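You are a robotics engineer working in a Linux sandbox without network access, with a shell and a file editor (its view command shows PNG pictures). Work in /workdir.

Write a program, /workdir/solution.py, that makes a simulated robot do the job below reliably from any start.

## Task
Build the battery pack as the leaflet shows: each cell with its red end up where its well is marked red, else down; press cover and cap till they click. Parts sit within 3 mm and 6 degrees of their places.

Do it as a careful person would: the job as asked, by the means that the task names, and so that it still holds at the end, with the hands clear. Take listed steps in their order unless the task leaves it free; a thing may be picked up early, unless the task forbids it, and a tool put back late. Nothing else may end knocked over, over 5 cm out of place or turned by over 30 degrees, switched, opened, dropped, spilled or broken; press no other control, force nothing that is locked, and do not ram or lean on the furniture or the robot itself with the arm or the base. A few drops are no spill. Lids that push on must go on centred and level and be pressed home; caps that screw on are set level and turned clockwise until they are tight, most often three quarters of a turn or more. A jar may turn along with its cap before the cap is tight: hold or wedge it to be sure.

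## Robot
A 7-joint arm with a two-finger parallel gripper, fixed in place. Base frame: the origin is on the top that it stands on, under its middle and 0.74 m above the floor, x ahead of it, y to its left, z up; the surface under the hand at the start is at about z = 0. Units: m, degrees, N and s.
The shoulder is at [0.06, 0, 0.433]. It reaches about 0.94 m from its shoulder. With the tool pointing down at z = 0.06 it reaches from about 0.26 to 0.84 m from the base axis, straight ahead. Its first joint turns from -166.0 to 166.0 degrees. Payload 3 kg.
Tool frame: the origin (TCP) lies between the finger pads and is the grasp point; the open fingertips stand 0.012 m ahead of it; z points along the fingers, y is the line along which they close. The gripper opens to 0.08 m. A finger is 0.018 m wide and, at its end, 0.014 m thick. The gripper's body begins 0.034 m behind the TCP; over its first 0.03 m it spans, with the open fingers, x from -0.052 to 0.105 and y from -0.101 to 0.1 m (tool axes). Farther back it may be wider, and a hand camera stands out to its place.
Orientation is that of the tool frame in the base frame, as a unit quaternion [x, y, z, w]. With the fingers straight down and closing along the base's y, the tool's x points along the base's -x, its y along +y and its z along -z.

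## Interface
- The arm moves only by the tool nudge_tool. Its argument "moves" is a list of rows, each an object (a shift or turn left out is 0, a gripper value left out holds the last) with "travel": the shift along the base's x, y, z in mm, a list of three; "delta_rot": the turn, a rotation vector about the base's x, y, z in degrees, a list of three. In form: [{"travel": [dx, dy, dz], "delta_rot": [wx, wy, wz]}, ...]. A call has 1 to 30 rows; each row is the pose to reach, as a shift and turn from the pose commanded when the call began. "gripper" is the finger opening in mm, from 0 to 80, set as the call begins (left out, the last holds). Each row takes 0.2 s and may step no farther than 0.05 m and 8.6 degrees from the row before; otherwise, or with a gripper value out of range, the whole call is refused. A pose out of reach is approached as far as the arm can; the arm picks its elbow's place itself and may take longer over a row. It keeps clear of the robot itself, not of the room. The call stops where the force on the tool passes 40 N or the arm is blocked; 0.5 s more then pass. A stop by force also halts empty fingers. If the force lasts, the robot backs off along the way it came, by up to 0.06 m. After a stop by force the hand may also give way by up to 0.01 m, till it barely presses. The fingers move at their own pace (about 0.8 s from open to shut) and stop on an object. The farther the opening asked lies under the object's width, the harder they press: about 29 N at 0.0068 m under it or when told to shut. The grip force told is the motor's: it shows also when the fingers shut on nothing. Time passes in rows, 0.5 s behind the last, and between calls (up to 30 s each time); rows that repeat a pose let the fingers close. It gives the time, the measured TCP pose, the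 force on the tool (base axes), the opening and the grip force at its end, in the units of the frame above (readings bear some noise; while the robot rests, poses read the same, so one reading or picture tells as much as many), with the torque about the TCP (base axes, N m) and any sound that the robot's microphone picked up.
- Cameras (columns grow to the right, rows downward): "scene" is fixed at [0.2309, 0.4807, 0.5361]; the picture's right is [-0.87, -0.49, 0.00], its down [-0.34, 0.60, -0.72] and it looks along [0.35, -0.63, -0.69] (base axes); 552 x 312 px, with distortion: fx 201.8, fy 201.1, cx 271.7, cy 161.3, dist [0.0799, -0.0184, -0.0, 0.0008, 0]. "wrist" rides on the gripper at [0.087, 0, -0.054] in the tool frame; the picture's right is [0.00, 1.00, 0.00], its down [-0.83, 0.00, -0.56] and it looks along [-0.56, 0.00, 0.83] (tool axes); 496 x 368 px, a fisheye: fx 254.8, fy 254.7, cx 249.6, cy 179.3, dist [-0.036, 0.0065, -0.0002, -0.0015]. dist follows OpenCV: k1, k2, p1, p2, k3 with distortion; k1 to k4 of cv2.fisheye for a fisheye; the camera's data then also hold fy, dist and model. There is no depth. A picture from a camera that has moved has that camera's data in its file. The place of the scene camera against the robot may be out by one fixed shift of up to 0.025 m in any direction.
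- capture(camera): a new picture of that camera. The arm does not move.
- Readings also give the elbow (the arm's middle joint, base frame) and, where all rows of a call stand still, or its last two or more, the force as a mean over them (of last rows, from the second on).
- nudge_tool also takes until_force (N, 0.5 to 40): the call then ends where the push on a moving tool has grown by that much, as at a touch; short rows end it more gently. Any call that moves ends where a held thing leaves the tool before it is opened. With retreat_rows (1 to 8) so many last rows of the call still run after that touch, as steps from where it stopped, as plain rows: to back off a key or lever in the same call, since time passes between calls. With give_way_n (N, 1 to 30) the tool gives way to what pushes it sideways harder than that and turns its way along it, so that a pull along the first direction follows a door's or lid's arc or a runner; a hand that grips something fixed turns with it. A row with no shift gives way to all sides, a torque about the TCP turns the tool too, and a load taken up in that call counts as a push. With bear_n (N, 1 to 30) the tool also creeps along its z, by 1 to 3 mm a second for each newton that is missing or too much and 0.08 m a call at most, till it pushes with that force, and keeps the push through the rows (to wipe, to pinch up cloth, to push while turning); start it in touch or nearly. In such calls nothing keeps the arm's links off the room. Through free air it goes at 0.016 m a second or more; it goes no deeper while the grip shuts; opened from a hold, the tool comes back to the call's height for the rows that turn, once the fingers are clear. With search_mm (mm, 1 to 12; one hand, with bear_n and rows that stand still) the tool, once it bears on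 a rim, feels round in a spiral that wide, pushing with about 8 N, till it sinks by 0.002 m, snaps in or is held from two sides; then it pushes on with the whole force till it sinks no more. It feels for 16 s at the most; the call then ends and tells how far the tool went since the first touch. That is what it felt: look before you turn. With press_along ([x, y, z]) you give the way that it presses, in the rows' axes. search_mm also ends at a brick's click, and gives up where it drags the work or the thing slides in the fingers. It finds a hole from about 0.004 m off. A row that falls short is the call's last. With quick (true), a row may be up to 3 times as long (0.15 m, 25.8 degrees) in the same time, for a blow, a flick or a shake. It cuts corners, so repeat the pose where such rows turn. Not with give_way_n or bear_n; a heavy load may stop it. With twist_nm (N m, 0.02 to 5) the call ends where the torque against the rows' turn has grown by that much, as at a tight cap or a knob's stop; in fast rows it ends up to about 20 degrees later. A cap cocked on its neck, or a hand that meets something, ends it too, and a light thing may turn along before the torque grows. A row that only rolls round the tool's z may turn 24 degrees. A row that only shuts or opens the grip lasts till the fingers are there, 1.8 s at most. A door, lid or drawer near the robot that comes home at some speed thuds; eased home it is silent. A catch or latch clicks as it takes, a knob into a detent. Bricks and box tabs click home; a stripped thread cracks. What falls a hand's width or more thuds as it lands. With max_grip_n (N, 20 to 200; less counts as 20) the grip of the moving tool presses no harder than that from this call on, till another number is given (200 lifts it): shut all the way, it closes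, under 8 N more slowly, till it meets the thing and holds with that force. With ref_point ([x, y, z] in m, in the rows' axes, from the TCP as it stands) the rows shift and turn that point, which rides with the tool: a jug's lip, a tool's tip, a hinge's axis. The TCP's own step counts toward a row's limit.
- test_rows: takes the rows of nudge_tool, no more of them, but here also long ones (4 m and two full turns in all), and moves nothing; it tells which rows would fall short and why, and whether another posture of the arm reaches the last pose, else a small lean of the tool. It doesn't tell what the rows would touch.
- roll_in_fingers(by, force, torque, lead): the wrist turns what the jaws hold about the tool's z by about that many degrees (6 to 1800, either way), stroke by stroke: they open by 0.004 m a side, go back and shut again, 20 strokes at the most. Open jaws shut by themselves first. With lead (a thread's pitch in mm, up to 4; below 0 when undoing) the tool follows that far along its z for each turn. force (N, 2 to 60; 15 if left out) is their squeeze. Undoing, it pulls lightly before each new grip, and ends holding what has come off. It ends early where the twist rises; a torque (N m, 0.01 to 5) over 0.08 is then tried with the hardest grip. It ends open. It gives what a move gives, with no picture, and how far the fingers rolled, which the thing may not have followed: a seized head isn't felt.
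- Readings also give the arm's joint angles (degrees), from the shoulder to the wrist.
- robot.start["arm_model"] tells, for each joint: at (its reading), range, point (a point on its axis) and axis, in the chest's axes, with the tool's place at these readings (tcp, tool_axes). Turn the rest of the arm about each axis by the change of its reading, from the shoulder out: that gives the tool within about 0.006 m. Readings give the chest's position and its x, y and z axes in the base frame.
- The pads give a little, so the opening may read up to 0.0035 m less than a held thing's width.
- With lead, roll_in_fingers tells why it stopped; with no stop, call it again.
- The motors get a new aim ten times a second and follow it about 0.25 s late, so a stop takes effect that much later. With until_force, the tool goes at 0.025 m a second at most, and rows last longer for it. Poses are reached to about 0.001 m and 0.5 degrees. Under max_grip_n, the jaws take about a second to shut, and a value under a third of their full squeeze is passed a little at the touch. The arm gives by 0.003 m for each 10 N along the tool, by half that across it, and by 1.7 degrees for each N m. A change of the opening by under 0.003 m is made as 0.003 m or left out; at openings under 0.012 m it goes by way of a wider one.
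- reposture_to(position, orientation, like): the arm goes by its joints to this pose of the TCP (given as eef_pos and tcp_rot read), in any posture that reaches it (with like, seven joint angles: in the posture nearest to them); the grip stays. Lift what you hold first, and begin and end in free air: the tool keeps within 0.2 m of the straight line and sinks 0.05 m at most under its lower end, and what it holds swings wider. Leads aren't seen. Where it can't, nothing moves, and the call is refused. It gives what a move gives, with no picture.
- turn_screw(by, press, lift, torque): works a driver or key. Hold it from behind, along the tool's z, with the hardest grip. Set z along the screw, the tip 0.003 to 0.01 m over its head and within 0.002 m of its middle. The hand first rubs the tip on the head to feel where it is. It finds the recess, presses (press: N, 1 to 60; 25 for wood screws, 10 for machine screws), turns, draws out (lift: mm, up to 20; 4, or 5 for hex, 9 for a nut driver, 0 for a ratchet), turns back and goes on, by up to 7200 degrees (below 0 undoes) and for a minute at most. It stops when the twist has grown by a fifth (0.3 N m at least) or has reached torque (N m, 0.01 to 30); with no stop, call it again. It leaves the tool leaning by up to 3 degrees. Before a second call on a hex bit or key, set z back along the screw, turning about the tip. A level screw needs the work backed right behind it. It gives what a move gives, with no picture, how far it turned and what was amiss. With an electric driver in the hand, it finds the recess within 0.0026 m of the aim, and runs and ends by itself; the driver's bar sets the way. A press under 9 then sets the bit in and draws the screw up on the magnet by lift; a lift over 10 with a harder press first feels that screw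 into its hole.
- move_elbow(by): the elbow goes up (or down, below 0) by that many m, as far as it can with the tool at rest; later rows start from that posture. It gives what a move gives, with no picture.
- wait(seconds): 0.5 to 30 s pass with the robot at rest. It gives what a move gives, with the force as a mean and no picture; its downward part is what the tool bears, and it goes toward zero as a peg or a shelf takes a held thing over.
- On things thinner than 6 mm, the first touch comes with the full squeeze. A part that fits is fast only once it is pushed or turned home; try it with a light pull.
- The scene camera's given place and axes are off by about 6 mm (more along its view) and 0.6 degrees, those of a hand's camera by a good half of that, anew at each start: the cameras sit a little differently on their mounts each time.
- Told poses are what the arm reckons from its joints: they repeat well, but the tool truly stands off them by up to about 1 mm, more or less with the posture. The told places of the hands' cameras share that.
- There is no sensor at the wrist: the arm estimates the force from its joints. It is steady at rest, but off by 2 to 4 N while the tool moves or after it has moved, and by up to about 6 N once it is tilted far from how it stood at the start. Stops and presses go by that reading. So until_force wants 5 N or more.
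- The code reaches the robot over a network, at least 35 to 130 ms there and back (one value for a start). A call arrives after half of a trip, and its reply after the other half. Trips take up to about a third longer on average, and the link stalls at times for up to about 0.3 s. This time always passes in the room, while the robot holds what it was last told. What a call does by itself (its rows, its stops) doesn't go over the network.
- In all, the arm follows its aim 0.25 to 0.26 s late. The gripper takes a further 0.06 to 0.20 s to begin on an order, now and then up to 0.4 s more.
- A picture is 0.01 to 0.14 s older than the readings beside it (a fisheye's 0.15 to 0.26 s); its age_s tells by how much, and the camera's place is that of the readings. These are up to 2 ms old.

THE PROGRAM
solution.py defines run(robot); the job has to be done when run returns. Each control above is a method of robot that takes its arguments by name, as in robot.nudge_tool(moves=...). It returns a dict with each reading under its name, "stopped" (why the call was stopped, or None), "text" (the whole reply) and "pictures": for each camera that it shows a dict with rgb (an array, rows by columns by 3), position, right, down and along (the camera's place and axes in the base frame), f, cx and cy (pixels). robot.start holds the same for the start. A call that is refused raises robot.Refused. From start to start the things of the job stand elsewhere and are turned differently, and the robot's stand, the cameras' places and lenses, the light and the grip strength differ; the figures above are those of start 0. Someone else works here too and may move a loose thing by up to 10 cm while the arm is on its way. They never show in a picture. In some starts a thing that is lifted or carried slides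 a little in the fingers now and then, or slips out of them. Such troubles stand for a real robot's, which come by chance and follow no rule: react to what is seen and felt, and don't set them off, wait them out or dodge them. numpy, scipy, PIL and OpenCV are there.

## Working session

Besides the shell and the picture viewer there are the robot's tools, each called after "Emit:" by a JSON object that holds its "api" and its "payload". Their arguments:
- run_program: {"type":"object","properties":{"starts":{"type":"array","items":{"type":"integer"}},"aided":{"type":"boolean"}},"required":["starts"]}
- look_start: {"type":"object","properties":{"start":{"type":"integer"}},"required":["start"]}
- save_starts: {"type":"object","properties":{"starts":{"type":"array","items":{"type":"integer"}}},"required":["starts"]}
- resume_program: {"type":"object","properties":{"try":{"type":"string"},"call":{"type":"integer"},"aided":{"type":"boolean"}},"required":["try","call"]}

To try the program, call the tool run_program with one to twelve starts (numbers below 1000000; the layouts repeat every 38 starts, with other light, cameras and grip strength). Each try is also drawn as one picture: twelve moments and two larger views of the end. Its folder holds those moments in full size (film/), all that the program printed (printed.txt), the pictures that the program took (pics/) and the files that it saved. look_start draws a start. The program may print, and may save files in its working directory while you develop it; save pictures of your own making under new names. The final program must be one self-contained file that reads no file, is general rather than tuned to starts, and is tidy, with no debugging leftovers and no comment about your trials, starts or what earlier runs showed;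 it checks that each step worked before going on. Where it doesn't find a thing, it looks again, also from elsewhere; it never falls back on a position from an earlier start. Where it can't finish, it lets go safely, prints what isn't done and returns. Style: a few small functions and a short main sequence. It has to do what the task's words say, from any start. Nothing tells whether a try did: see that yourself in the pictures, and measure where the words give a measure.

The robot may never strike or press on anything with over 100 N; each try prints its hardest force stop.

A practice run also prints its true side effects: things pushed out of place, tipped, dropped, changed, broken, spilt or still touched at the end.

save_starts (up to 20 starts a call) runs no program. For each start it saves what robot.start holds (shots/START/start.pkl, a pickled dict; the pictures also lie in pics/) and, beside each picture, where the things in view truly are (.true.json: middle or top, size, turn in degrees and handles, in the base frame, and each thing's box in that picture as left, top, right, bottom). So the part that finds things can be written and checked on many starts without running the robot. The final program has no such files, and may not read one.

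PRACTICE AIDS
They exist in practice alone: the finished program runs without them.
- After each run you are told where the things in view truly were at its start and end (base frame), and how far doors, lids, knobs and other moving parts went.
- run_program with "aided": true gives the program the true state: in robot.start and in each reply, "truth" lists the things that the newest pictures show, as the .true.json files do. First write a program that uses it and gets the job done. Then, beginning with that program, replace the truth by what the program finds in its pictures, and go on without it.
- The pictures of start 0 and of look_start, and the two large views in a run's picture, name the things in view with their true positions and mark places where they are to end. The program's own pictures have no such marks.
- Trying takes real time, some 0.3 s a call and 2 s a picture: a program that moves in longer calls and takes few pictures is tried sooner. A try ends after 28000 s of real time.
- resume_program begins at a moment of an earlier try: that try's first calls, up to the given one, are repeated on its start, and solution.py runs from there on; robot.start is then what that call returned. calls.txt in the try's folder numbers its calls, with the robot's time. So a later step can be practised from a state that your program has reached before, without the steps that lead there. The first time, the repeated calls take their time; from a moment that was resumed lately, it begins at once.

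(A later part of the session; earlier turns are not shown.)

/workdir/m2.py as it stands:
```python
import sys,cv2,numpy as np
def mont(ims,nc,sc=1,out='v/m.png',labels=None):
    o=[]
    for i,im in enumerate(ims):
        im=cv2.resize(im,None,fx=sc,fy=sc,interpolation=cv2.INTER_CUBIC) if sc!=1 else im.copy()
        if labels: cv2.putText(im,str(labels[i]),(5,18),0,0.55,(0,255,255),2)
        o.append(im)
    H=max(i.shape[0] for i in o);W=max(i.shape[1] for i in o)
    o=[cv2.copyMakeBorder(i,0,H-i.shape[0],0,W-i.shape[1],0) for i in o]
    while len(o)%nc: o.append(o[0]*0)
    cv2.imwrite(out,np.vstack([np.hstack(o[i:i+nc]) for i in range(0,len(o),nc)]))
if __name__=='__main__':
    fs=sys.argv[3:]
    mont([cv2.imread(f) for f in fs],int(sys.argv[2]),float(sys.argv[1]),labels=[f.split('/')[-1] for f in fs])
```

```bash
cd /workdir; ls; ls runs | tail -8; wc -l src/*.py; cat src/f_job.py
```

```text
M1.pkl
build.py
dv.py
explore_lib.py
m2.py
meas.pkl
meas.py
meas2.py
meas3.py
mont.py
pics
runs
shots
show.py
solution.py
src
start0
summ.py
t1.py
t10.py
t11.py
t12.py
t13.py
t14.py
t15.py
t2.py
t3.py
t4.py
t5.py
t6.py
t7.py
t8.py
t9.py
v
vis0.py
009_start0
009_start7
010_start0
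010_start4
011_start0
011_start2
011_start3
011_start7
   82 src/a_geom.py
  108 src/b_parts.py
  137 src/c_vision.py
  107 src/d_arm.py
   37 src/dev.py
  145 src/e_bench.py
  153 src/f_job.py
  149 src/geom.py
  119 src/proto.py
   39 src/x_fit.py
    9 src/x_survey.py
 1085 total
# ---------------------------------------------------------------- the job

BODY_POINTS = lattice(BODY, 0.012)


def strain(tool, opening, solids):
    """How much a tool pose is to be avoided: for want of room, for its lean, or for the wrist's twist."""
    solids = [(middle, half) for middle, half in solids if apart(middle, tool) < 0.16 + norm(half)]
    body, tips = (gap(apply(tool, points), solids) for points in (BODY_POINTS, lattice(fingers(opening), 0.004)))
    twist, pitch = polar(tool)[3:5]
    return (4 * max(0, 1 - body / 0.012) ** 2 + 4 * max(0, 1 - tips / 0.0025) ** 2
            + abs(pitch) / (20 * DEG) + 0.2 * abs(twist) + (twist / (140 * DEG)) ** 16)


def plan_grasp(arm, bench, part, T, seat):
    """Chooses how to take a part. Gives the tool's pose in the part's frame, the width and the part's turn on its seat."""
    turns = [pose(yaw=yaw) for yaw in np.linspace(0, 2 * np.pi, part.turns or 12, endpoint=False)]
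    solids, plans = bench.obstacles(but=T), []
    for (x, z, yaw, width), lean in itertools.product(part.grips, (0, 15, -15, 30, 45)):
        grasp, width = pose(x * MM, 0, z * MM, yaw * DEG, lean * DEG) @ DOWN, width * MM
        costs = [strain(raised(seat, part.drop) @ turn @ grasp, width + 0.004, solids) for turn in turns]
        for turn in turns:
            tool = T @ turn @ grasp
            cost = min(costs) + strain(tool, width + 0.016, solids) + 0.1 * abs(polar(tool)[3] - polar(arm.aim)[3])
            cost += 2 * (part is SPACER and yaw == 90)
            plans.append((cost, turn @ grasp, width, turns[np.argmin(costs)] @ inv(turn)))
    for cost, grasp, width, turn in sorted(plans, key=lambda plan: plan[0]):
        pick, put = T @ grasp, seat @ turn @ grasp
        if arm.reaches(raised(pick, 0.1), pick, raised(pick, 0.1), raised(put, 0.08), put):
            note("  plan", part.name, fmt(T)[:4], "grasp", fmt(grasp @ DOWN), "cost", cost, "twists", np.round([polar(pick)[3] / DEG, polar(put)[3] / DEG]))  #D
            return grasp, width, turn
    raise Setback(f"the {part.name} is out of reach")


def pick(arm, bench, part, seat):
    """Finds a part and takes it. Gives its pose in the tool's frame, and its turn on its seat."""
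    T = bench.case
    for _ in range(8):
        T = bench.find(part, T)
        grasp, width, turn = plan_grasp(arm, bench, part, T, seat)
        above = raised(T @ grasp, 0.08)
        if apart(above, arm.aim) > 0.015 or not np.allclose(above[:3, :3], arm.aim[:3, :3], atol=0.2):
            bench.cross(above, gripper=min(80, width / MM + 18))
            bench.observe([arm.look()], T, 0.16)
            continue
        arm.move(raised(T @ grasp, 0.022), until_force=10)
        view = arm.look()
        seen, match = bench.measure(part, T, [view], (5, 3, 2, 2))
        note("  near", fmt(seen)[:4], match)  #D
        if match < 0.4 or apart(seen, T) > 0.004:
            arm.move(raised(above, 0.02))
            bench.observe([arm.look()], T, 0.16)
            continue
        arm.move(seen @ grasp, until_force=8)
        arm.grip(0)
        if abs(arm.opening - width) > 0.004:
            raise Setback(f"the {part.name} was not gripped")
        seen, match = bench.measure(part, seen, [arm.look()], (4, 3, 2, 2))
        note("  gripped", fmt(inv(grasp) @ inv(seen) @ arm.pose), match)  #D
        bench.loose = [thing for thing in bench.loose if thing[1] is not T]
        return inv(arm.pose) @ seen, turn
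    raise Setback(f"the {part.name} could not be approached")


def in_hand(part, held, view, others):
    """Where the held part is now: it can slide and turn between the pads."""
    def slid(x):
        return pose(x[0], x[3], x[1], 0, x[2]) @ held

    (_, before), (x, after) = (
        adjust(part, [view], lambda x, view: inv(view.camera) @ view.tool @ slid(x), leeway, spans, others)
        for leeway, spans in (([2e-5, 2e-5, 5e-4, 5e-4], (2, 2)), ([0.01, 0.01, 0.2, 5e-4], (16, 12, 8, 6, 4, 3, 2, 2))))
    note("  in hand", np.round(x / [MM, MM, DEG, MM], 1), before, after, "SLID" if after > before + 0.15 else "")  #D
    if max(before, after) < 0.35:
        raise Setback(f"the {part.name} is not where it was gripped")
    return slid(x) if after > before + 0.15 else held


def enter(arm, bench, part, held, seat):
    """Feels for the way in by light touches, each where it is likeliest after the misses so far.

    Gives whether the part went in, and its pose in the tool's frame."""
    spots = np.mgrid[-3:3.1:0.25, -3:3.1:0.25].reshape(2, -1).T * MM
    odds = np.exp(-(norm(spots, axis=1) / (1.2 * MM)) ** 2)
    for _ in range(10):
        goal = pose(*spots[odds.argmax()], part.entry) @ seat @ inv(held)
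        arm.home_in(raised(goal, 0.0025))
        sank = arm.attempt(raised(goal, -0.005), until_force=6) or arm.pose[2, 3] < goal[2, 3] - 0.003
        note("  peck", spots[odds.argmax()] / MM, ((arm.pose @ held - seat)[:3, 3] / MM).round(1), sank)  #D
        if sank and part.turns:
            held = in_hand(part, held, arm.look(), solids_of(bench.pack))
        if sank and norm((arm.pose @ held)[:2, 2]) < 2 * DEG:
            return True, held
        odds *= 1 - 0.9 * np.exp(-(norm(spots - (arm.pose @ held - seat)[:2, 3], axis=1) / (0.8 * MM)) ** 4)
        if sank:
            arm.move(raised(arm.aim, 0.012))
    return False, held


def insert(arm, bench, part, held, guide, offset):
    """Carries the held part over the pack and lowers it onto its seat. Gives the seat."""
    seat = dict(bench.pack)[guide] @ offset
    for _ in range(3):
        bench.cross(seat @ inv(held), moved(held, part.solids))
        view = arm.look()
        held = in_hand(part, held, view, solids_of(bench.pack))
        seat = bench.track(guide, view, moved(view.tool @ held, part.solids)) @ offset
        arm.move(raised(seat @ inv(held), part.entry + 0.007), until_force=10)
        entered, held = enter(arm, bench, part, held, seat)
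        if entered:
            arm.attempt(raised(arm.aim, (seat @ inv(held) - arm.aim)[2, 3] + part.drop - MM), until_force=6)
            note("  lowered", fmt(inv(seat) @ arm.pose @ held))  #D
            return seat
    raise Setback(f"the {part.name} did not go in")


def press(arm, part, clicks):
    """Pushes straight down until a catch has clicked."""
    if arm.clicks == clicks:
        arm.attempt(arm.aim, arm.aim, bear_n=30, search_mm=3, press_along=[0, 0, -1])
    if arm.clicks == clicks:
        raise Setback(f"the {part.name} did not click")


def install(arm, bench, part, guide, offset):
    """Puts a part in its place, which lies at an offset from a part already in the pack."""
    note("==", part.name, fmt(offset)[:3])  #D
    held, turn = pick(arm, bench, part, dict(bench.pack)[guide] @ offset)
    clicks = arm.clicks
    seat = insert(arm, bench, part, held, guide, offset @ turn) @ inv(turn)
    if part in (COVER, CAP):
        press(arm, part, clicks)
    arm.grip(arm.opening + 0.008)
    arm.move(raised(arm.aim, 0.05))
    T, match = fit(part, seat, [arm.look()], FREE if part.turns else LEVEL, others=solids_of(bench.pack))
    note("  seated", fmt(inv(seat) @ T), match)  #D
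    corners = lattice(part.solids, 1)
    if match < 0.35 or norm(apply(T, corners) - apply(seat, corners), axis=1).max() > 0.003:
        raise Setback(f"the {part.name} is not in its place")
    bench.pack.append((part, pose(*T[:2, 3], seat[2, 3], numbers(T)[3])))


def run(robot):
    arm = Arm(robot)
    bench = Bench(arm)
    steps = [(SPACER, CASE, pose(z=FLOOR))]
    steps += [(RED_CELL, SPACER, pose(x * MM, y * MM)) for x, y in bench.red_wells]
    steps += [(WHITE_CELL, SPACER, pose(x * MM, y * MM)) for x, y in WELLS if (x, y) not in bench.red_wells]
    steps += [(BOARD, SPACER, pose(z=CELL_HEIGHT)), (COVER, SPACER, pose(z=RIM - FLOOR)), (CAP, COVER, pose(0.026, 0, 0.0605))]
    for step in steps:
        install(arm, bench, *step)
    arm.move(raised(arm.aim, 0.06))
    print("The battery pack is built.")
```

```bash
cd /workdir; cat src/a_geom.py src/b_parts.py
```

```text
import itertools
from dataclasses import dataclass

import cv2
import numpy as np
from scipy.ndimage import gaussian_filter1d, maximum_filter
from scipy.spatial.transform import Rotation

MM = 0.001
DEG = np.pi / 180
inv = np.linalg.inv
norm = np.linalg.norm


# ---------------------------------------------------------------- geometry

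def pose(x=0.0, y=0.0, z=0.0, yaw=0.0, pitch=0.0, roll=0.0):
    T = np.eye(4)
    T[:3, :3] = Rotation.from_euler("ZYX", [yaw, pitch, roll]).as_matrix()
    T[:3, 3] = x, y, z
    return T


def numbers(T):
    """The arguments of pose() that give T."""
    return np.r_[T[:3, 3], Rotation.from_matrix(T[:3, :3]).as_euler("ZYX")]


def apply(T, points):
    return points @ T[:3, :3].T + T[:3, 3]


def raised(T, height):
    return pose(z=height) @ T


def apart(A, B):
    """The level distance between two poses."""
    return norm(A[:2, 3] - B[:2, 3])


def wrap(angle):
    return (angle + np.pi) % (2 * np.pi) - np.pi


def box(x, y, z):
    """A solid, from its spans in mm: the pose of its middle and its half sizes."""
    spans = np.array([x, y, z]) * MM
    return pose(*spans.mean(1)), abs(spans[:, 1] - spans[:, 0]) / 2


def moved(T, solids):
    return [(T @ middle, half) for middle, half in solids]


def hidden(points, eye, solids):
    """Which points lie behind a solid, seen from the eye."""
    behind = np.zeros(len(points), bool)
    for middle, half in solids:
        a, b = apply(inv(middle), eye), apply(inv(middle), points)
        t = (np.array([-half, half])[:, None] - a) / (b - a + 1e-12)
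        enter, leave = t.min(0).max(1), t.max(0).min(1)
        behind |= (enter < leave) & (enter < 0.99) & (leave > 0)
    return behind


def gap(points, solids):
    """The least distance from the points to the solids; below zero inside one."""
    least = 1.0
    for middle, half in solids:
        d = abs(apply(inv(middle), points)) - half
        least = min(least, (norm(np.maximum(d, 0), axis=1) + np.minimum(d.max(1), 0)).min())
    return least


def lattice(solids, step=0.01):
    """Points that fill the solids."""
    return np.concatenate([
        apply(middle, np.array(list(itertools.product(*[np.linspace(-h, h, int(2 * h / step) + 2) for h in half]))))
        for middle, half in solids])


# ---------------------------------------------------------------- the parts

# A tint is a mix of red, green and blue that is higher inside an outline than outside it.
BRIGHT = np.full(3, 1 / 3)
RED = np.array([1, -1, 0])
ORANGE = np.array([1, -0.5, -0.3])
WARM = np.array([1, 0, -1])
NOT_GREEN = np.array([0.6, -1, 0.5])


def loop(x, y, z, length, width, radius, tint):
    """Edge points round a level, rounded rectangle (mm); each has a place, a normal, a tangent and a tint."""
    angle = (np.arange(65) + 0.5) * np.pi / 32
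    ring = np.c_[np.cos(angle), np.sin(angle)]
    line = np.sign(ring) * [length / 2 - radius, width / 2 - radius] + radius * ring
    arc = np.r_[0, np.cumsum(norm(np.diff(line, axis=0), axis=1))]
    at = np.linspace(0, arc[-1], int(2.5 * arc[-1] ** 0.6), endpoint=False)
    xy, out = (np.c_[np.interp(at, arc, v[:, 0]), np.interp(at, arc, v[:, 1]), 0 * at] for v in (line, ring))
    return np.stack([(xy + [x, y, z]) * MM, out, np.cross([0, 0, 1], out), 0 * out + tint], 1)


def disc(x, y, z, radius, tint):
    return loop(x, y, z, 2 * radius, 2 * radius, radius, tint)


def line(start, end, out, tint):
    """Edge points along a straight line (mm)."""
    points = np.linspace(start, end, int(norm(np.subtract(end, start)) / 12) + 2) * MM
    return np.stack([points] + [0 * points + v for v in (out, points[-1] - points[0], tint)], 1)


def walls(length, width, thickness, height):
    """Four solids that stand round a hollow (mm)."""
    x, y = length / 2, width / 2
    return [solid for s in (-1, 1) for solid in (box((2 - x, x - 2), (s * y, s * (y - thickness)), (0, height)),
                                                 box((s * x, s * (x - thickness)), (2 - y, y - 2), (0, height)))]


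@dataclass(eq=False)
class Part:
    """A thing in its own frame: the origin is under its middle, x points to the latch end."""
    name: str
    marks: list         # outlines on its faces: holes, labels, contacts
    prisms: list        # the outline of a top, and the heights (mm) at which its wall ends or changes colour
    solids: list
    turns: int          # in how many turns it looks the same; 0 if round
    grips: list = ()    # where the TCP may take it: x, z (mm), the turn (degrees) and the width there (mm)
    entry: float = 0    # how far above its seat it first meets the pack (m)
    drop: float = 0     # how far above its seat it is let go, to keep the fingers off its neighbours (m)

    def outline(self, eye):
        """The marks, and the silhouette as seen from the eye, which has no tint."""
        edges = list(self.marks)
        for top, feet in self.prisms:
            top = top * [[1], [1], [1], [0]]
            facing = ((eye - top[:, 0]) * top[:, 1]).sum(1) > 0
            edges.append(top[~facing])
            for foot in feet:
                edges.append(top[facing])
                edges[-1][:, 0, 2] = foot * MM
            for corner in top[facing != np.roll(facing, 1)]:
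                heights = np.arange(feet[-1] * MM + 0.003, corner[0, 2] - 0.002, 0.003)
                edges.append(np.tile(corner, (len(heights), 1, 1)))
                edges[-1][:, 0, 2], edges[-1][:, 2] = heights, [0, 0, 1]
        return np.concatenate(edges)


WELLS = [(x, y) for x in (-39, -13, 13, 39) for y in (-13, 13)]
FLOOR, RIM, CELL_HEIGHT, STAND_FLOOR = 14.3 * MM, 32 * MM, 43 * MM, 5 * MM

CASE = Part("case",
            [disc(x, y, FLOOR / MM, 9, np.array([1, -0.3, 0])) for x, y in WELLS] + [loop(0, 0, 20, 163.4, 103.3, 6, RED)],
            [(loop(0, 0, RIM / MM, 118, 66, 8.5, -WARM), [20])],
            [box((-80, 80), (-50, 50), (0, 13))] + walls(162, 102, 16, 19) + walls(117, 65, 2, 31), 2)
SPACER = Part("spacer",
              [disc(x, y, 30.2, 11.65, -BRIGHT) for x, y in WELLS],
              [(loop(0, 0, 30.2, 109.7, 57.7, 7.4, BRIGHT), [0])],
              [box((-53, 53), (-27, 27), (1, 29))] + [box((x - 2.2, x + 2.2), (-2.2, 2.2), (29, 51)) for x in (-26, 0, 26)],
              2, [(0, 33, 0, 58), (0, 45, 90, 56.4)], RIM - FLOOR)
RED_CELL = Part("red-up cell",
                [disc(0, 0, 43, 4.3, -RED)], [(disc(0, 0, 42, 11.15, RED), [35.3, 0.2])],
                [box((-9, 9), (-9, 9), (1, 42))], 0, [(0, 44, 0, 22)], 30.2 * MM)
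WHITE_CELL = Part("white-up cell",
                  [disc(0, 0, 43, 9.3, NOT_GREEN)], [(disc(0, 0, 42, 11.15, np.zeros(3)), [7, 0.5])],
                  RED_CELL.solids, 0, RED_CELL.grips, RED_CELL.entry, 14 * MM)
BOARD = Part("link board",
             [disc(x, 0, 2.4, 2.7, -ORANGE) for x in (-26, 0)]
             + [loop(x, y, 2.4, 24.2, 8.2, 0.3, -WARM) for x in (-26, 1) for y in (-15, 15)]
             + [loop(x, 0, 46.2, 4.2, 12.2, 0.3, WARM) for x in (21, 31)],
             [(loop(0, 0, 2.4, 104.2, 52.2, 8.6, RED), [0])],
             [box((-50, 50), (-24, 24), (0.5, 1.5)), box((15, 37), (-9.5, 9.5), (2, 45))],
             1, [(26, 42, 0, 18), (26, 42, 90, 21), (26, 42, 180, 18), (26, 42, 270, 21)], 8 * MM)
COVER = Part("cover",
             [loop(-25.2, 0, 38.7, 50.3, 40.3, 0.3, BRIGHT), loop(26, 0, 71.8, 25.8, 21.8, 0.3, -BRIGHT)],
             [(loop(0, 0, 38.7, 118, 66, 8.6, NOT_GREEN), [0]), (loop(26, 0, 71.8, 33.8, 29.7, 5.7, BRIGHT), [38.7])],
             [box((-56, 56), (-30, 30), (1, 38)), box((10.5, 41.5), (-13, 13), (38, 71))],
             1, [(26, 68, 0, 30), (26, 68, 90, 34), (26, 68, 180, 30), (26, 68, 270, 34)], 12.5 * MM)
CAP = Part("cap", [], [(loop(0, 0, 14.8, 41, 37, 8.1, ORANGE), [0])],
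           [box((-18, 18), (-16, 16), (1, 14))], 2, [(0, 15, 0, 37), (0, 15, 90, 41)], 11.5 * MM)
STAND = Part("cell stand",
             [disc(x, y, 17, 12, -BRIGHT) for x in (-27, 27) for y in (-27, 27)],
             [(loop(0, 0, 17, 100, 100, 6, RED), [0])], [box((-48, 48), (-48, 48), (0, 16.5))], 4)
LEAFLET = Part("leaflet",
               [line((-210, 0, 6), (210, 0, 6), (0, -1, 0), BRIGHT)]
               + [line((s * 210, 6, 16), (s * 210, 60, 110), (s, 0, 0), BRIGHT) for s in (-1, 1)],
               [], moved(pose(roll=60 * DEG), [box((-209, 209), (6, 305), (-30, 2))]), 1)
TABLE = box((-2000, 2000), (-2000, 2000), (-100, 0))
SUPPLY = {STAND: 2, SPACER: 1, COVER: 1, BOARD: 1, RED_CELL: 4, WHITE_CELL: 4, CAP: 1}
```

```bash
cd /workdir; cat src/c_vision.py src/d_arm.py
```

```text
# ---------------------------------------------------------------- seeing

class View:
    """A picture of the hand's camera, with the tool's pose and the camera's mount."""

    def __init__(self, picture, tool, mount, opening):
        self.lens, self.tool, self.camera = picture, tool, tool @ mount
        self.rgb = cv2.GaussianBlur(picture["rgb"].astype(np.float32), (0, 0), 0.6)
        self.fingers = moved(tool, fingers(opening))

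    def pixels(self, points):
        """Projects points of the camera's frame through the fisheye."""
        r = np.hypot(points[..., 0], points[..., 1]) + 1e-12
        angle = np.arctan2(r, points[..., 2])
        scale = angle * np.polyval([*self.lens["dist"][3::-1], 1], angle ** 2) / r
        lens = self.lens
        return points[..., :2] * scale[..., None] * [lens["f"], lens["fy"]] + [lens["cx"], lens["cy"]]

    def sample(self, uv):
        return cv2.remap(self.rgb, uv.astype(np.float32), None, cv2.INTER_CUBIC, borderMode=cv2.BORDER_REPLICATE)

    def shows(self, points, solids=()):
        """Which points are inside the picture and not covered by the hand or the solids."""
        ahead = apply(inv(self.camera), points)
        uv, (h, w) = self.pixels(ahead), self.rgb.shape[:2]
        framed = (ahead[:, 2] > 0) & (uv[:, 1] > 4) & (uv[:, 1] < 0.86 * h) & (norm(uv - [w / 2, h / 2], axis=1) < 0.48 * w)
        return framed & ~hidden(points, self.camera[:3, 3], self.fingers + list(solids))

    def colours(self, points):
        """The colours at a grid of points."""
        return self.sample(self.pixels(apply(inv(self.camera), points)))

    def edges(self, outline, T, span):
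        """Seeks each point's edge within span pixels (T: the part in the camera's frame).

        Gives where it lies, the way across it, and how much it is to be trusted."""
        point, out, along, tint = outline.transpose(1, 0, 2)
        uv, outer, ahead = (self.pixels(apply(T, point + 1e-4 * way)) for way in (0, out, along))
        across = (ahead - uv) @ [[0, -1], [1, 0]]
        across *= np.where(((outer - uv) * across).sum(1) < 0, -1, 1)[:, None] / (norm(across, axis=1)[:, None] + 1e-12)
        steps = np.arange(-span - 2, span + 2.01, 0.25)
        rise = 4 * gaussian_filter1d(self.sample(uv[:, None] + steps[:, None] * across[:, None]), 2, 1, 1)[:, 7:-7]
        fall = np.where(tint.any(1)[:, None], -(rise * tint[:, None]).sum(2), 0.6 * norm(rise, axis=2))
        peaks = fall[:, 1:-1] * (fall[:, 1:-1] >= np.maximum(fall[:, :-2], fall[:, 2:]))
        best = (peaks * np.exp(-0.7 * (steps[8:-8] / span) ** 2)).argmax(1)
        a, b, c = (fall[np.arange(len(uv)), best + k] for k in range(3))
        shift = steps[best + 8] + 0.125 * np.clip((a - c) / (a - 2 * b + c - 1e-9), -1, 1)
        return uv + shift[:, None] * across, across, np.clip((peaks[np.arange(len(uv)), best] - 2) / 3, 0, 1)


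def adjust(part, views, place, leeway, spans, others=()):
    """Fits numbers x, each within about its leeway of zero, so that the part's edges meet those in the views.

    place(x, view) is the part's pose in the camera's frame. Gives x and the share of edges that were met."""
    stiffness = (np.array(leeway) + 1e-9) ** -2.0
    x = np.zeros(len(leeway))
    for span in spans:
        errors, slopes, trust = [], [], []
        for view in views:
            T, *nudged = (place(x + 1e-5 * e, view) for e in np.eye(len(x) + 1, len(x), -1))
            outline = part.outline(inv(T)[:3, 3])
            at = view.camera @ T
            outline = outline[view.shows(apply(at, outline[:, 0]), moved(at, part.solids) + list(others))]
            if len(outline):
                goal, across, weight = view.edges(outline, T, span)
                off = np.array([((view.pixels(apply(A, outline[:, 0])) - goal) * across).sum(1) for A in [T] + nudged])
                errors.append(off[0]), slopes.append((off[1:] - off[0]).T / 1e-5), trust.append(weight)
        if not errors:
            return x, 0.0
        e, J, trust = np.concatenate(errors), np.concatenate(slopes), np.concatenate(trust)
        step = np.zeros(len(x))
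        for scale in np.geomspace(span, max(0.6, span / 4), 8):
            w = trust / (1 + ((e + J @ step) / scale) ** 2) ** 2
            step = -np.linalg.solve(J.T * w @ J + np.diag(stiffness), J.T * w @ e + stiffness * x)
        x = x + step
    return x, trust[abs(e + J @ step) < 0.7].sum() / max(len(e), 30)


LEVEL = np.array([0.02, 0.02, 0, 0.2, 0, 0])
UPRIGHT = np.array([0.02, 0.02, 0.01, 0.2, 0, 0])
FREE = np.array([0.02, 0.02, 0.01, 0.2, 0.2, 0.2])


def fit(part, T, views, leeway=LEVEL, spans=(6, 4, 3, 2, 2), others=()):
    """Refines a part's pose. Gives the pose and how well it matches, from 0 to 1."""
    leeway = leeway * [1, 1, 1, part.turns > 0, 1, 1]
    x, match = adjust(part, views, lambda x, view: inv(view.camera) @ T @ pose(*x), leeway, spans, others)
    return T @ pose(*x), match


def plan_view(view, grid):
    """A view laid flat on a grid of points: its log colours, and how much each point counts."""
    points = grid.reshape(-1, 3)
    to_eye = view.camera[:3, 3] - points
    weight = view.shows(points) * to_eye[:, 2] / norm(to_eye, axis=1) ** 3
    return np.log(np.maximum(view.colours(grid), 0) + 10), weight.reshape(grid.shape[:2]).astype(np.float32)


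def slopes(flats, tint):
    """Which way the tint rises at each point of some plan views, as vectors up to 1 long."""
    total = 0
    for colours, weight in flats:
        rise = np.stack([cv2.Sobel(colours @ tint.astype(np.float32), -1, *d) / 8 for d in ((1, 0), (0, 1))])
        total = total + weight * rise / np.sqrt((rise ** 2).sum(0) + 0.07 ** 2)
    return total / (sum(weight for _, weight in flats) + 1)


def scan(part, views, centre, reach, count):
    """The likeliest poses of a part that stands at the height of centre, within reach of it, and their scores."""
    edges = np.concatenate(part.marks + [top for top, _ in part.prisms if top[0, 3].any()])
    pitch = max(2 * MM, norm(edges[:, 0], axis=1).max() / 38)
    x, y = np.meshgrid(*[np.arange(-reach, reach, pitch)] * 2)
    grid, size = np.stack([x, y, 0 * x], -1) + centre[:3, 3], len(x)
    yaws = np.arange(0, 360 / part.turns, 4) * DEG if part.turns else np.zeros(1)
    score = np.zeros((len(yaws), size, size), np.float32)
    for z in np.unique(edges[:, 0, 2]):
        flats, level = [plan_view(view, grid + [0, 0, z]) for view in views], edges[edges[:, 0, 2] == z]
        for tint in np.unique(level[:, 3], axis=0):
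            field, layer = np.pad(slopes(flats, tint), ((0, 0), (40, 40), (40, 40))), level[(level[:, 3] == tint).all(1)]
            for sheet, yaw in zip(score, yaws):
                shifts = np.rint(apply(pose(yaw=yaw), layer[:, 0])[:, :2] / pitch).astype(int) + 40
                for (u, v), (nx, ny, _) in zip(shifts, apply(pose(yaw=yaw), layer[:, 1]).tolist()):
                    sheet -= nx * field[0, v:v + size, u:u + size] + ny * field[1, v:v + size, u:u + size]
    top = score.max(0) / len(edges)
    rows, cols = np.nonzero(top == maximum_filter(top, 11))
    order = np.argsort(-top[rows, cols])[:count]
    return [(pose(*grid[r, c], yaws[score[:, r, c].argmax()]), top[r, c]) for r, c in zip(rows[order], cols[order])]


def colour_at(points, views, solids=()):
    """The mean colour that the views show at some points."""
    seen = np.concatenate([view.colours(points[None])[0][view.shows(points, solids)] for view in views])
    return seen.sum(0) / max(len(seen), 1) + 1


def redness(colour):
    return (colour[0] - colour[1]) / (colour[0] + colour[1])


# ---------------------------------------------------------------- the arm

DOWN = np.diag([-1.0, 1, -1, 1])
SHOULDER = 0.06             # the first joint's axis lies this far ahead of the base's
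WRIST_MIDDLE = -45 * DEG    # the middle of the last joint's range
BODY = [box((-52, 26), (-101, 101), (-130, -34)), box((26, 105), (-22, 22), (-100, -34))]


class Setback(Exception):
    """A step did not work."""


def fingers(opening):
    """The fingers as solids in the tool's frame."""
    half = opening / MM / 2
    return [solid for s in (-1, 1) for solid in (box((-9, 9), (s * half, s * (half + 14.5)), (-12, 12)),
                                                 box((-11, 11), (s * (half + 4), s * (half + 28)), (-40, -12)))]


def polar(tool):
    """A tool pose as the arm takes it: reach, bearing, height, the wrist's twist, pitch and roll."""
    x, y, z, yaw, pitch, roll = numbers(tool @ DOWN)
    bearing = np.arctan2(y, x - SHOULDER)
    return np.array([np.hypot(y, x - SHOULDER), bearing, z, wrap(bearing - yaw - WRIST_MIDDLE), pitch, roll])


def from_polar(reach, bearing, z, twist, pitch=0.0, roll=0.0):
    x, y = SHOULDER + reach * np.cos(bearing), reach * np.sin(bearing)
    return pose(x, y, z, bearing - twist - WRIST_MIDDLE, pitch, roll) @ DOWN


def at_least(tool, height):
    return raised(tool, max(0, height - tool[2, 3]))


class Arm:
    """Moves the tool to poses in the base frame, and takes pictures with the hand's camera."""

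    def __init__(self, robot):
        self.robot, self.state = robot, robot.start
        self.aim, self.clicks = self.pose, 0
        picture, camera = robot.start["pictures"]["wrist"], np.eye(4)
        camera[:3] = np.transpose([picture[key] for key in ("right", "down", "along", "position")])
        self.mount = inv(self.pose) @ camera

    @property
    def pose(self):
        T = pose(*self.state["eef_pos"])
        T[:3, :3] = Rotation.from_quat(self.state["tcp_rot"]).as_matrix()
        return T

    @property
    def opening(self):
        return self.state["gripper_width"]

    def look(self):
        return View(self.robot.capture(camera="wrist")["pictures"]["wrist"], self.pose, self.mount, self.opening)

    def path(self, goals, stride=1):
        """Poses, a row apart, that swing round the shoulder through the goals."""
        poses = []
        for a, b in itertools.pairwise(polar(T) for T in [self.aim, *goals]):
            d = b - a
            length, turn = norm([d[0], d[1] * max(a[0], b[0]), d[2]]), norm([d[1] - d[3], d[4], d[5]])
            rows = int(max(length / 0.045, turn / (8 * DEG)) / stride) + 1
            poses += [from_polar(*p) for p in np.linspace(a, b, rows + 1)[1:]]
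        return poses

    def rows(self, poses):
        return [{"travel": ((T - self.aim)[:3, 3] / MM).tolist(),
                 "delta_rot": Rotation.from_matrix((T @ inv(self.aim))[:3, :3]).as_rotvec(degrees=True).tolist()}
                for T in poses]

    def reaches(self, *goals):
        return "would fall short" not in self.robot.test_rows(moves=self.rows(self.path(goals, 3)))

    def attempt(self, *goals, **options):
        """Moves through the goals. Gives False if the arm was stopped on the way."""
        poses = self.path(goals)
        for first in range(0, len(poses), 20):
            leg = poses[first:first + 20]
            self.state = self.robot.nudge_tool(moves=self.rows(leg), **options)
            self.aim = self.pose if self.state["stopped"] or "bear_n" in options else leg[-1]
            self.clicks += "snap" in self.state.get("heard", "")
            if self.state["stopped"]:
                return False
        return True

    def move(self, *goals, **options):
        """Moves through the goals and comes to rest."""
        if not self.attempt(*goals, goals[-1], **options):
            raise Setback(self.state["stopped"])

    def travel(self, goal, height, **options):
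        """Rises to the height, crosses over and comes down to the goal."""
        up, over = at_least(self.aim, height), at_least(goal, height)
        self.move(up, up, over, over, goal, **options)

    def home_in(self, goal):
        """Moves to the goal from the measured pose, which takes out the arm's tracking error."""
        self.aim = self.pose
        self.move(goal)

    def grip(self, opening):
        self.move(self.aim, gripper=float(np.clip(opening / MM, 0, 80)))
```

```bash
cd /workdir; cat src/e_bench.py src/dev.py build.py dv.py show.py
```

```text
# ---------------------------------------------------------------- the bench

def best_find(part, views, centre, reach):
    """The pose of a part that shows plainly in the views, or None."""
    (T, score), = scan(part, views, centre, reach, 1)
    T, match = fit(part, T, views, UPRIGHT, (8, 6, 4, 3, 2, 2))
    note("find", part.name, fmt(T), score, match)  #D
    return pose(*T[:2, 3], 0, numbers(T)[3]) if score * match > 0.25 else None


def find_case(arm):
    """Looks all round for the case, from where the hand is and then from either side."""
    reach, bearing, z, twist = polar(arm.pose)[:4]
    for swing in (0, -0.6, 0.6):
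        for turn in (twist, -120 * DEG, 0, 120 * DEG):
            arm.travel(from_polar(min(reach, 0.4) if swing else reach, bearing + swing, max(z, 0.33), turn), 0.33)
            case = best_find(CASE, [arm.look()], pose(*arm.pose[:2, 3]), 0.45)
            if case is not None:
                return case
    raise Setback("the case was not found")


def survey(arm, case, twist=0.0):
    """Views of the table all round the case."""
    views = []
    for x, y in ((-0.2, 0.1), (-0.2, -0.1), (0.2, -0.1), (0.2, 0.1)):
        reach, bearing = polar(case @ pose(x, y) @ DOWN)[:2]
        spot = np.clip(reach, 0.33, 0.6), np.clip(bearing, -2.5, 2.5), 0.27
        arm.travel(from_polar(*spot, twist - WRIST_MIDDLE, 20 * DEG), 0.27, gripper=80)
        views.append(arm.look())
    return views


def circle(arm, case):
    """Close views of the case from several sides."""
    reach, bearing = polar(case @ DOWN)[:2]
    views = []
    for twist, z, back, pitch in ((90, 0.16, 0, 0), (0, 0.14, -0.02, -15), (-90, 0.11, 0.03, 0), (0, 0.1, 0.03, 0)):
        arm.travel(from_polar(reach, bearing, z, twist * DEG, pitch * DEG) @ pose(-back), 0.1)
        views.append(arm.look())
    return views


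def calibrate(arm, case, views):
    """Fits the camera's mount and the case's pose together. Gives the case, with x towards its latch."""
    x, match = adjust(CASE, views, lambda x, view: inv(view.camera @ pose(*x[:6])) @ case @ pose(*x[6:]),
                      [0.01] * 3 + [0.02] * 3 + [0.02, 0.02, 0, 0.2], (12, 8, 5, 3, 2, 2))
    note("calib", fmt(pose(*x[:6])), fmt(case @ pose(*x[6:])), match)  #D
    if match < 0.5:
        raise Setback("the case could not be measured")
    arm.mount, case = arm.mount @ pose(*x[:6]), case @ pose(*x[6:])
    for view in views:
        view.camera = view.tool @ arm.mount
    latch = line((61.5, -10, 31), (61.5, 10, 31), (1, 0, 0), RED)[:, 0]
    return max((case, case @ pose(yaw=np.pi)), key=lambda T: redness(colour_at(apply(T, latch), views)))


def solids_of(things):
    return [solid for part, T in things for solid in moved(T, part.solids)]


class Bench:
    """What is known of the things on the table. A thing is a part and its pose."""

    def __init__(self, arm):
        self.arm = arm
        case = find_case(arm)
        far = survey(arm, case)
        case = best_find(CASE, far, case, 0.15)
        if case is None:
            raise Setback("the case was not found")
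        close = circle(arm, case)
        self.case = calibrate(arm, case, far + close)
        self.red_wells = [well for well in WELLS if self.marked_red(well, close)]
        leaflet = best_find(LEAFLET, far, case, 0.5)
        self.fixed = [] if leaflet is None else [(LEAFLET, leaflet)]
        self.pack, self.loose = [(CASE, self.case)], []
        self.observe(far, case, 0.5)

    def marked_red(self, well, views):
        mark = apply(self.case, disc(*well, FLOOR / MM, 4, RED)[:, 0])
        return redness(colour_at(mark, views, moved(self.case, CASE.solids))) > 0.2

    def obstacles(self, but=None):
        return [TABLE] + solids_of(thing for thing in self.fixed + self.pack + self.loose if thing[1] is not but)

    def cross(self, goal, load=(), **options):
        """Takes the hand, with the solids that it holds, over everything to a pose above the goal."""
        points = lattice(BODY + fingers(0.08) + list(load), 0.02)
        top = lattice(solids_of(self.pack + self.loose), 1)[:, 2].max()
        height = top + 0.015 + max(T[2, 3] - apply(T, points)[:, 2].min() for T in (self.arm.aim, goal))
        for height in height + np.arange(0, 0.15, 0.02):
            way = self.arm.path([at_least(self.arm.aim, height), at_least(goal, height)])
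            if min(gap(apply(at_least(T, height), points), solids_of(self.fixed)) for T in way) > 0.008:
                break
        self.arm.travel(at_least(goal, height), height, **options)

    def measure(self, part, T, views, spans=(6, 4, 3, 2, 2)):
        """Fits a loose part near a pose, standing on the table or in a stand. Gives its pose and match."""
        stands = solids_of(thing for thing in self.loose if thing[0] is STAND and part is not STAND)
        z = STAND_FLOOR if not part.turns and gap(T[None, :3, 3] * [1, 1, 0], stands) < MM else 0
        T, match = fit(part, pose(*T[:2, 3], z, numbers(T)[3]), views, LEVEL, spans, stands + solids_of(self.fixed + self.pack))
        if not part.turns:
            red = redness(colour_at(apply(T, disc(0, 0, 43, 7, RED)[:, 0]), views)) > 0.12
            match *= red == (part is RED_CELL)
        return T, match

    def observe(self, views, centre, reach):
        """Brings the loose things up to date, as far as the views show them within reach of centre."""
        built = [part for part, _ in self.pack]
        for part, count in SUPPLY.items():
            if built.count(part) >= count:
                continue
            shown = [T for kind, T in self.loose if kind is part and apart(T, centre) < reach
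                     and any(view.shows(apply(T, lattice(part.solids, 1))).mean() > 0.6 for view in views)]
            self.loose = [thing for thing in self.loose if not any(thing[1] is T for T in shown)]
            guesses = shown + [T for T, score in scan(part, views, pose(*centre[:2, 3]), reach, 3 * count) if score > 0.4]
            guesses += [T @ pose(yaw=np.pi / 2) for T in guesses if part is CAP]
            for T, match in sorted((self.measure(part, T, views) for T in guesses), key=lambda found: -found[1]):
                others = [(kind, at) for kind, at in self.fixed + self.pack + self.loose if {kind.turns, part.turns} != {0, 4}]
                if match > 0.5 and gap(lattice(moved(T, part.solids)), solids_of(others)) > MM / 2:
                    self.loose.append((part, T))
                    note("  seen", part.name, fmt(T)[:4], match)  #D

    def find(self, part, near):
        """The loose part of that kind that lies nearest to a pose. Surveys the table anew if none is known."""
        for twist in (0, -90 * DEG, None):
            poses = [T for kind, T in self.loose if kind is part]
            if poses:
                return min(poses, key=lambda T: apart(T, near))
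            if twist is not None:
                self.observe(survey(self.arm, self.case, twist), self.case, 0.55)
        raise Setback(f"no {part.name} was found")

    def track(self, guide, view, solids=()):
        """Measures a part of the pack anew. Gives its pose."""
        index = [part for part, _ in self.pack].index(guide)
        others = solids_of(self.pack[:index] + self.pack[index + 1:]) + list(solids)
        T, match = fit(guide, self.pack[index][1], [view], LEVEL / 100, (3, 2, 2), others)
        note("  track", guide.name, fmt(inv(self.case) @ T)[:4], match)  #D
        if match > 0.5:
            self.pack[index] = guide, T
        return self.pack[index][1]


import pickle, sys, time
LOG = []
def fmt(T):
    if T is None: return None
    n = numbers(T); return np.r_[n[:3] / MM, n[3:] / DEG].round(1).tolist()
def note(*a):
    s = ' '.join('%.2f' % v if isinstance(v, (float, np.floating)) else str(v) for v in a)
    TEXT.append('[%d] ' % len(LOG) + s)
TEXT = []
_look = Arm.look
def look(self):
    r = self.robot.capture(camera="wrist"); pic = r["pictures"]["wrist"]
    LOG.append((sys._getframe(1).f_code.co_name, pic, self.pose, self.opening, self.mount, r.get('truth'), self.state['time']))
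    return View(pic, self.pose, self.mount, self.opening)
Arm.look = look
_attempt = Arm.attempt
SKIP = ('stopped','text','time','eef_pos','tcp_rot','wrist_force','wrist_torque','gripper_width','finger_force','joint angles','elbow','chest position','chest axes','truth','pictures',"joints allow a turn about the tool's z of")
def attempt(self, *goals, **o):
    ok = _attempt(self, *goals, **o); s = self.state
    extra = {k: v for k, v in s.items() if k not in SKIP and 'mean' not in k and not k.startswith('stopped')}
    err = (self.pose - goals[-1])[:3, 3] / MM
    why = (s['stopped'] or '').split(': ', 1)[-1].replace("the force on the tool changed by as much as was asked; the commanded pose now lies on the row's line, as far along as the tool got", 'TOUCH')
    if (why and (why != 'TOUCH' or sys._getframe(1).f_code.co_name != 'enter')) or extra or 'bear_n' in o or o.get('gripper') == 0 or norm(err) > 2.5:
        note('   mv t=%.0f' % s['time'], o, 'err', err.round(1), why[:150], extra or '', 'F', s['wrist_force'], 'w', round(s['gripper_width'] / MM, 1), s['finger_force'])
    return ok
Arm.attempt = attempt
_run = run
def run(robot):
    t = time.process_time()
    try: _run(robot)
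    except Exception:
        import traceback; note(traceback.format_exc()); print(traceback.format_exc().splitlines()[-1])
    finally:
        note('cpu', time.process_time() - t)
        pickle.dump(LOG, open('log.pkl', 'wb')); open('notes.txt', 'w').write('\n'.join(TEXT) + '\n')
import sys,re
names=['a_geom','b_parts','c_vision','d_arm','e_bench']+[a for a in sys.argv[1:] if a!='final']
s=''.join(open(f'/workdir/src/{n}.py').read().rstrip('\n').lstrip('\n')+'\n\n\n' for n in names).rstrip('\n')+'\n'
if 'final' in sys.argv: s=''.join(l for l in s.splitlines(True) if not l.rstrip().endswith('#D'))
else: s+=open('/workdir/src/dev.py').read()
open('/workdir/solution.py','w').write(s); compile(s,'solution.py','exec'); print(len(s.splitlines()),'lines')
import sys,pickle,time
for f in ('a_geom','b_parts','c_vision','d_arm','e_bench'): exec(open(f'/workdir/src/{f}.py').read())
from m2 import mont
def fmt(T,k=1): n=numbers(T); return np.r_[n[:3]/MM,n[3:]/DEG].round(k).tolist()
NOM=np.eye(4); NOM[:3,:3]=Rotation.from_matrix(np.array([[0,1,0],[-0.8264,0,-0.5631],[-0.5631,0,0.8264]]).T).as_matrix(); NOM[:3,3]=.087,0,-.054
def views(run,mount=None):
    L=pickle.load(open(f'/workdir/runs/{run}/log.pkl','rb')); out=[]
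    for tag,pic,tool,w,m,truth,t in L:
        v=View(pic,tool,m if mount is None else mount,w); v.tag=tag; v.w=w; v.truth=truth; v.t=t; out.append(v)
    return out
def startview(s):
    d=pickle.load(open(f'/workdir/shots/{s}/start.pkl','rb')); T=pose(*d['eef_pos']); T[:3,:3]=Rotation.from_quat(d['tcp_rot']).as_matrix()
    return View(d['pictures']['wrist'],T,NOM,.08)
def draw(v,items=(),sc=2,crop=None):
    im=cv2.resize(v.lens['rgb'][:,:,::-1],None,fx=sc,fy=sc,interpolation=cv2.INTER_CUBIC)
    for part,T in items:
        o=part.outline((inv(T)@v.camera)[:3,3]); P=apply(T,o[:,0]); P=P[v.shows(P,moved(T,part.solids))]
        for u in v.pixels(apply(inv(v.camera),P)): cv2.circle(im,tuple(((u+.5)*sc-.5).round().astype(int)),1,(255,255,0),-1)
    if crop: im=im[int(crop[1]*sc):int(crop[3]*sc),int(crop[0]*sc):int(crop[2]*sc)]
    return im
def note(*a): print(*['%.2f'%v if isinstance(v,(float,np.floating)) else v for v in a])
from dv import *
run=sys.argv[1]; V=views(run); idx=[int(a) for a in sys.argv[4:]]
mont([draw(V[i-1],[],float(sys.argv[3])) for i in idx],int(sys.argv[2]),labels=[f'{i} {V[i-1].tag}' for i in idx])
```

```bash
cd /workdir; grep -v "  seen" runs/011_start0/notes.txt | cut -c1-260 | tail -32; echo; grep -v "  seen" runs/011_start2/notes.txt | cut -c1-260 | tail -20
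```

```text
[61] == cover [0.0, 0.0, 17.7]
[61]   plan cover [640.3, 421.5, 0.0, -92.8] grasp [26.0, 0.0, 68.0, 180.0, 0.0, 0.0] cost 0.40 twists [  -8. -102.]
[62]   plan cover [639.8, 421.5, 0.0, -92.9] grasp [26.0, 0.0, 68.0, 180.0, 0.0, 0.0] cost 0.39 twists [  -8. -102.]
[63]   near [639.9, 421.6, 0.0, -92.9] 0.61
[63]    mv t=294 {'gripper': 0.0} err [-0.5  0.2  0.3]   F [1.4, -0.7, -1.1] w 29.40 28.90
[64]   gripped [-0.1, -0.4, -0.3, -0.4, 0.2, 0.3] 0.61
[65]   in hand [ 3.  -0.5 -2.5 -0. ] 0.37 0.46 
[65]   track spacer [1.6, -1.9, 14.3, 0.2] 0.44
[65]    mv t=304 {'until_force': 6} err [0.1 0.9 3.8] TOUCH  F [0.5, 0.6, 0.1] w 29.40 28.30
[65]   peck [0. 0.] [ 0.   0.4 11.3] False
[65]    mv t=306 {'until_force': 6} err [ 0.1 -0.5  3.5] TOUCH  F [1.0, -0.5, -2.6] w 29.40 29.50
[65]   peck [ 0.   -0.75] [ 0.3 -0.9 10.9] False
[65]   peck [-0.75 -0.25] [-1.1 -0.2  8. ] True
[66]   in hand [ 1.6 -1.1  0.2 -0.1] 0.36 0.55 SLID
[66]    mv t=309 {'until_force': 6} err [0.2 0.4 3.2] TOUCH  F [0.6, 0.5, 0.5] w 29.40 28.90
[66]   lowered [0.9, 0.5, 2.2, -0.1, 0.1, 0.1]
[66]    mv t=326 {'bear_n': 30, 'search_mm': 3, 'press_along': [0, 0, -1]} err [-0.7  0.5 -0.3]  {'the tool went since the first touch': [-0.0005, 0.0004, -0.0001]} F [0.0, -0.2, 7.4] w 29.40 28.60
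[66] Traceback (most recent call last):
  File "solution.py", line 768, in run
    try: _run(robot)
         ~~~~^^^^^^^
  File "solution.py", line 734, in run
    install(arm, bench, *step)
    ~~~~~~~^^^^^^^^^^^^^^^^^^^
  File "solution.py", line 715, in install
    press(arm, part, clicks)
    ~~~~~^^^^^^^^^^^^^^^^^^^
  File "solution.py", line 705, in press
    raise Setback(f"the {part.name} did not click")
<run_path>.Setback: the cover did not click

[66] cpu 39.33

[65]   peck [0. 0.] [0.5 0.3 7. ] True
[66]   in hand [ 0.6 -0.6  0.1 -0.2] 0.71 0.83 
[66]    mv t=308 {'until_force': 6} err [-0.1  0.7  2.3] TOUCH  F [0.1, 0.9, 2.0] w 33.40 32.20
[66]   lowered [-0.3, 0.3, 1.4, -0.1, 0.1, -0.4]
[66]    mv t=326 {'bear_n': 30, 'search_mm': 3, 'press_along': [0, 0, -1]} err [ 0.   0.4 -0.4]  {'the tool went since the first touch': [0.0005, 0.0005, -0.0006]} F [-2.2, 0.1, 6.3] w 33.40 31.90
[66] Traceback (most recent call last):
  File "solution.py", line 768, in run
    try: _run(robot)
         ~~~~^^^^^^^
  File "solution.py", line 734, in run
    install(arm, bench, *step)
    ~~~~~~~^^^^^^^^^^^^^^^^^^^
  File "solution.py", line 715, in install
    press(arm, part, clicks)
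    ~~~~~^^^^^^^^^^^^^^^^^^^
  File "solution.py", line 705, in press
    raise Setback(f"the {part.name} did not click")
<run_path>.Setback: the cover did not click

[66] cpu 39.34
```

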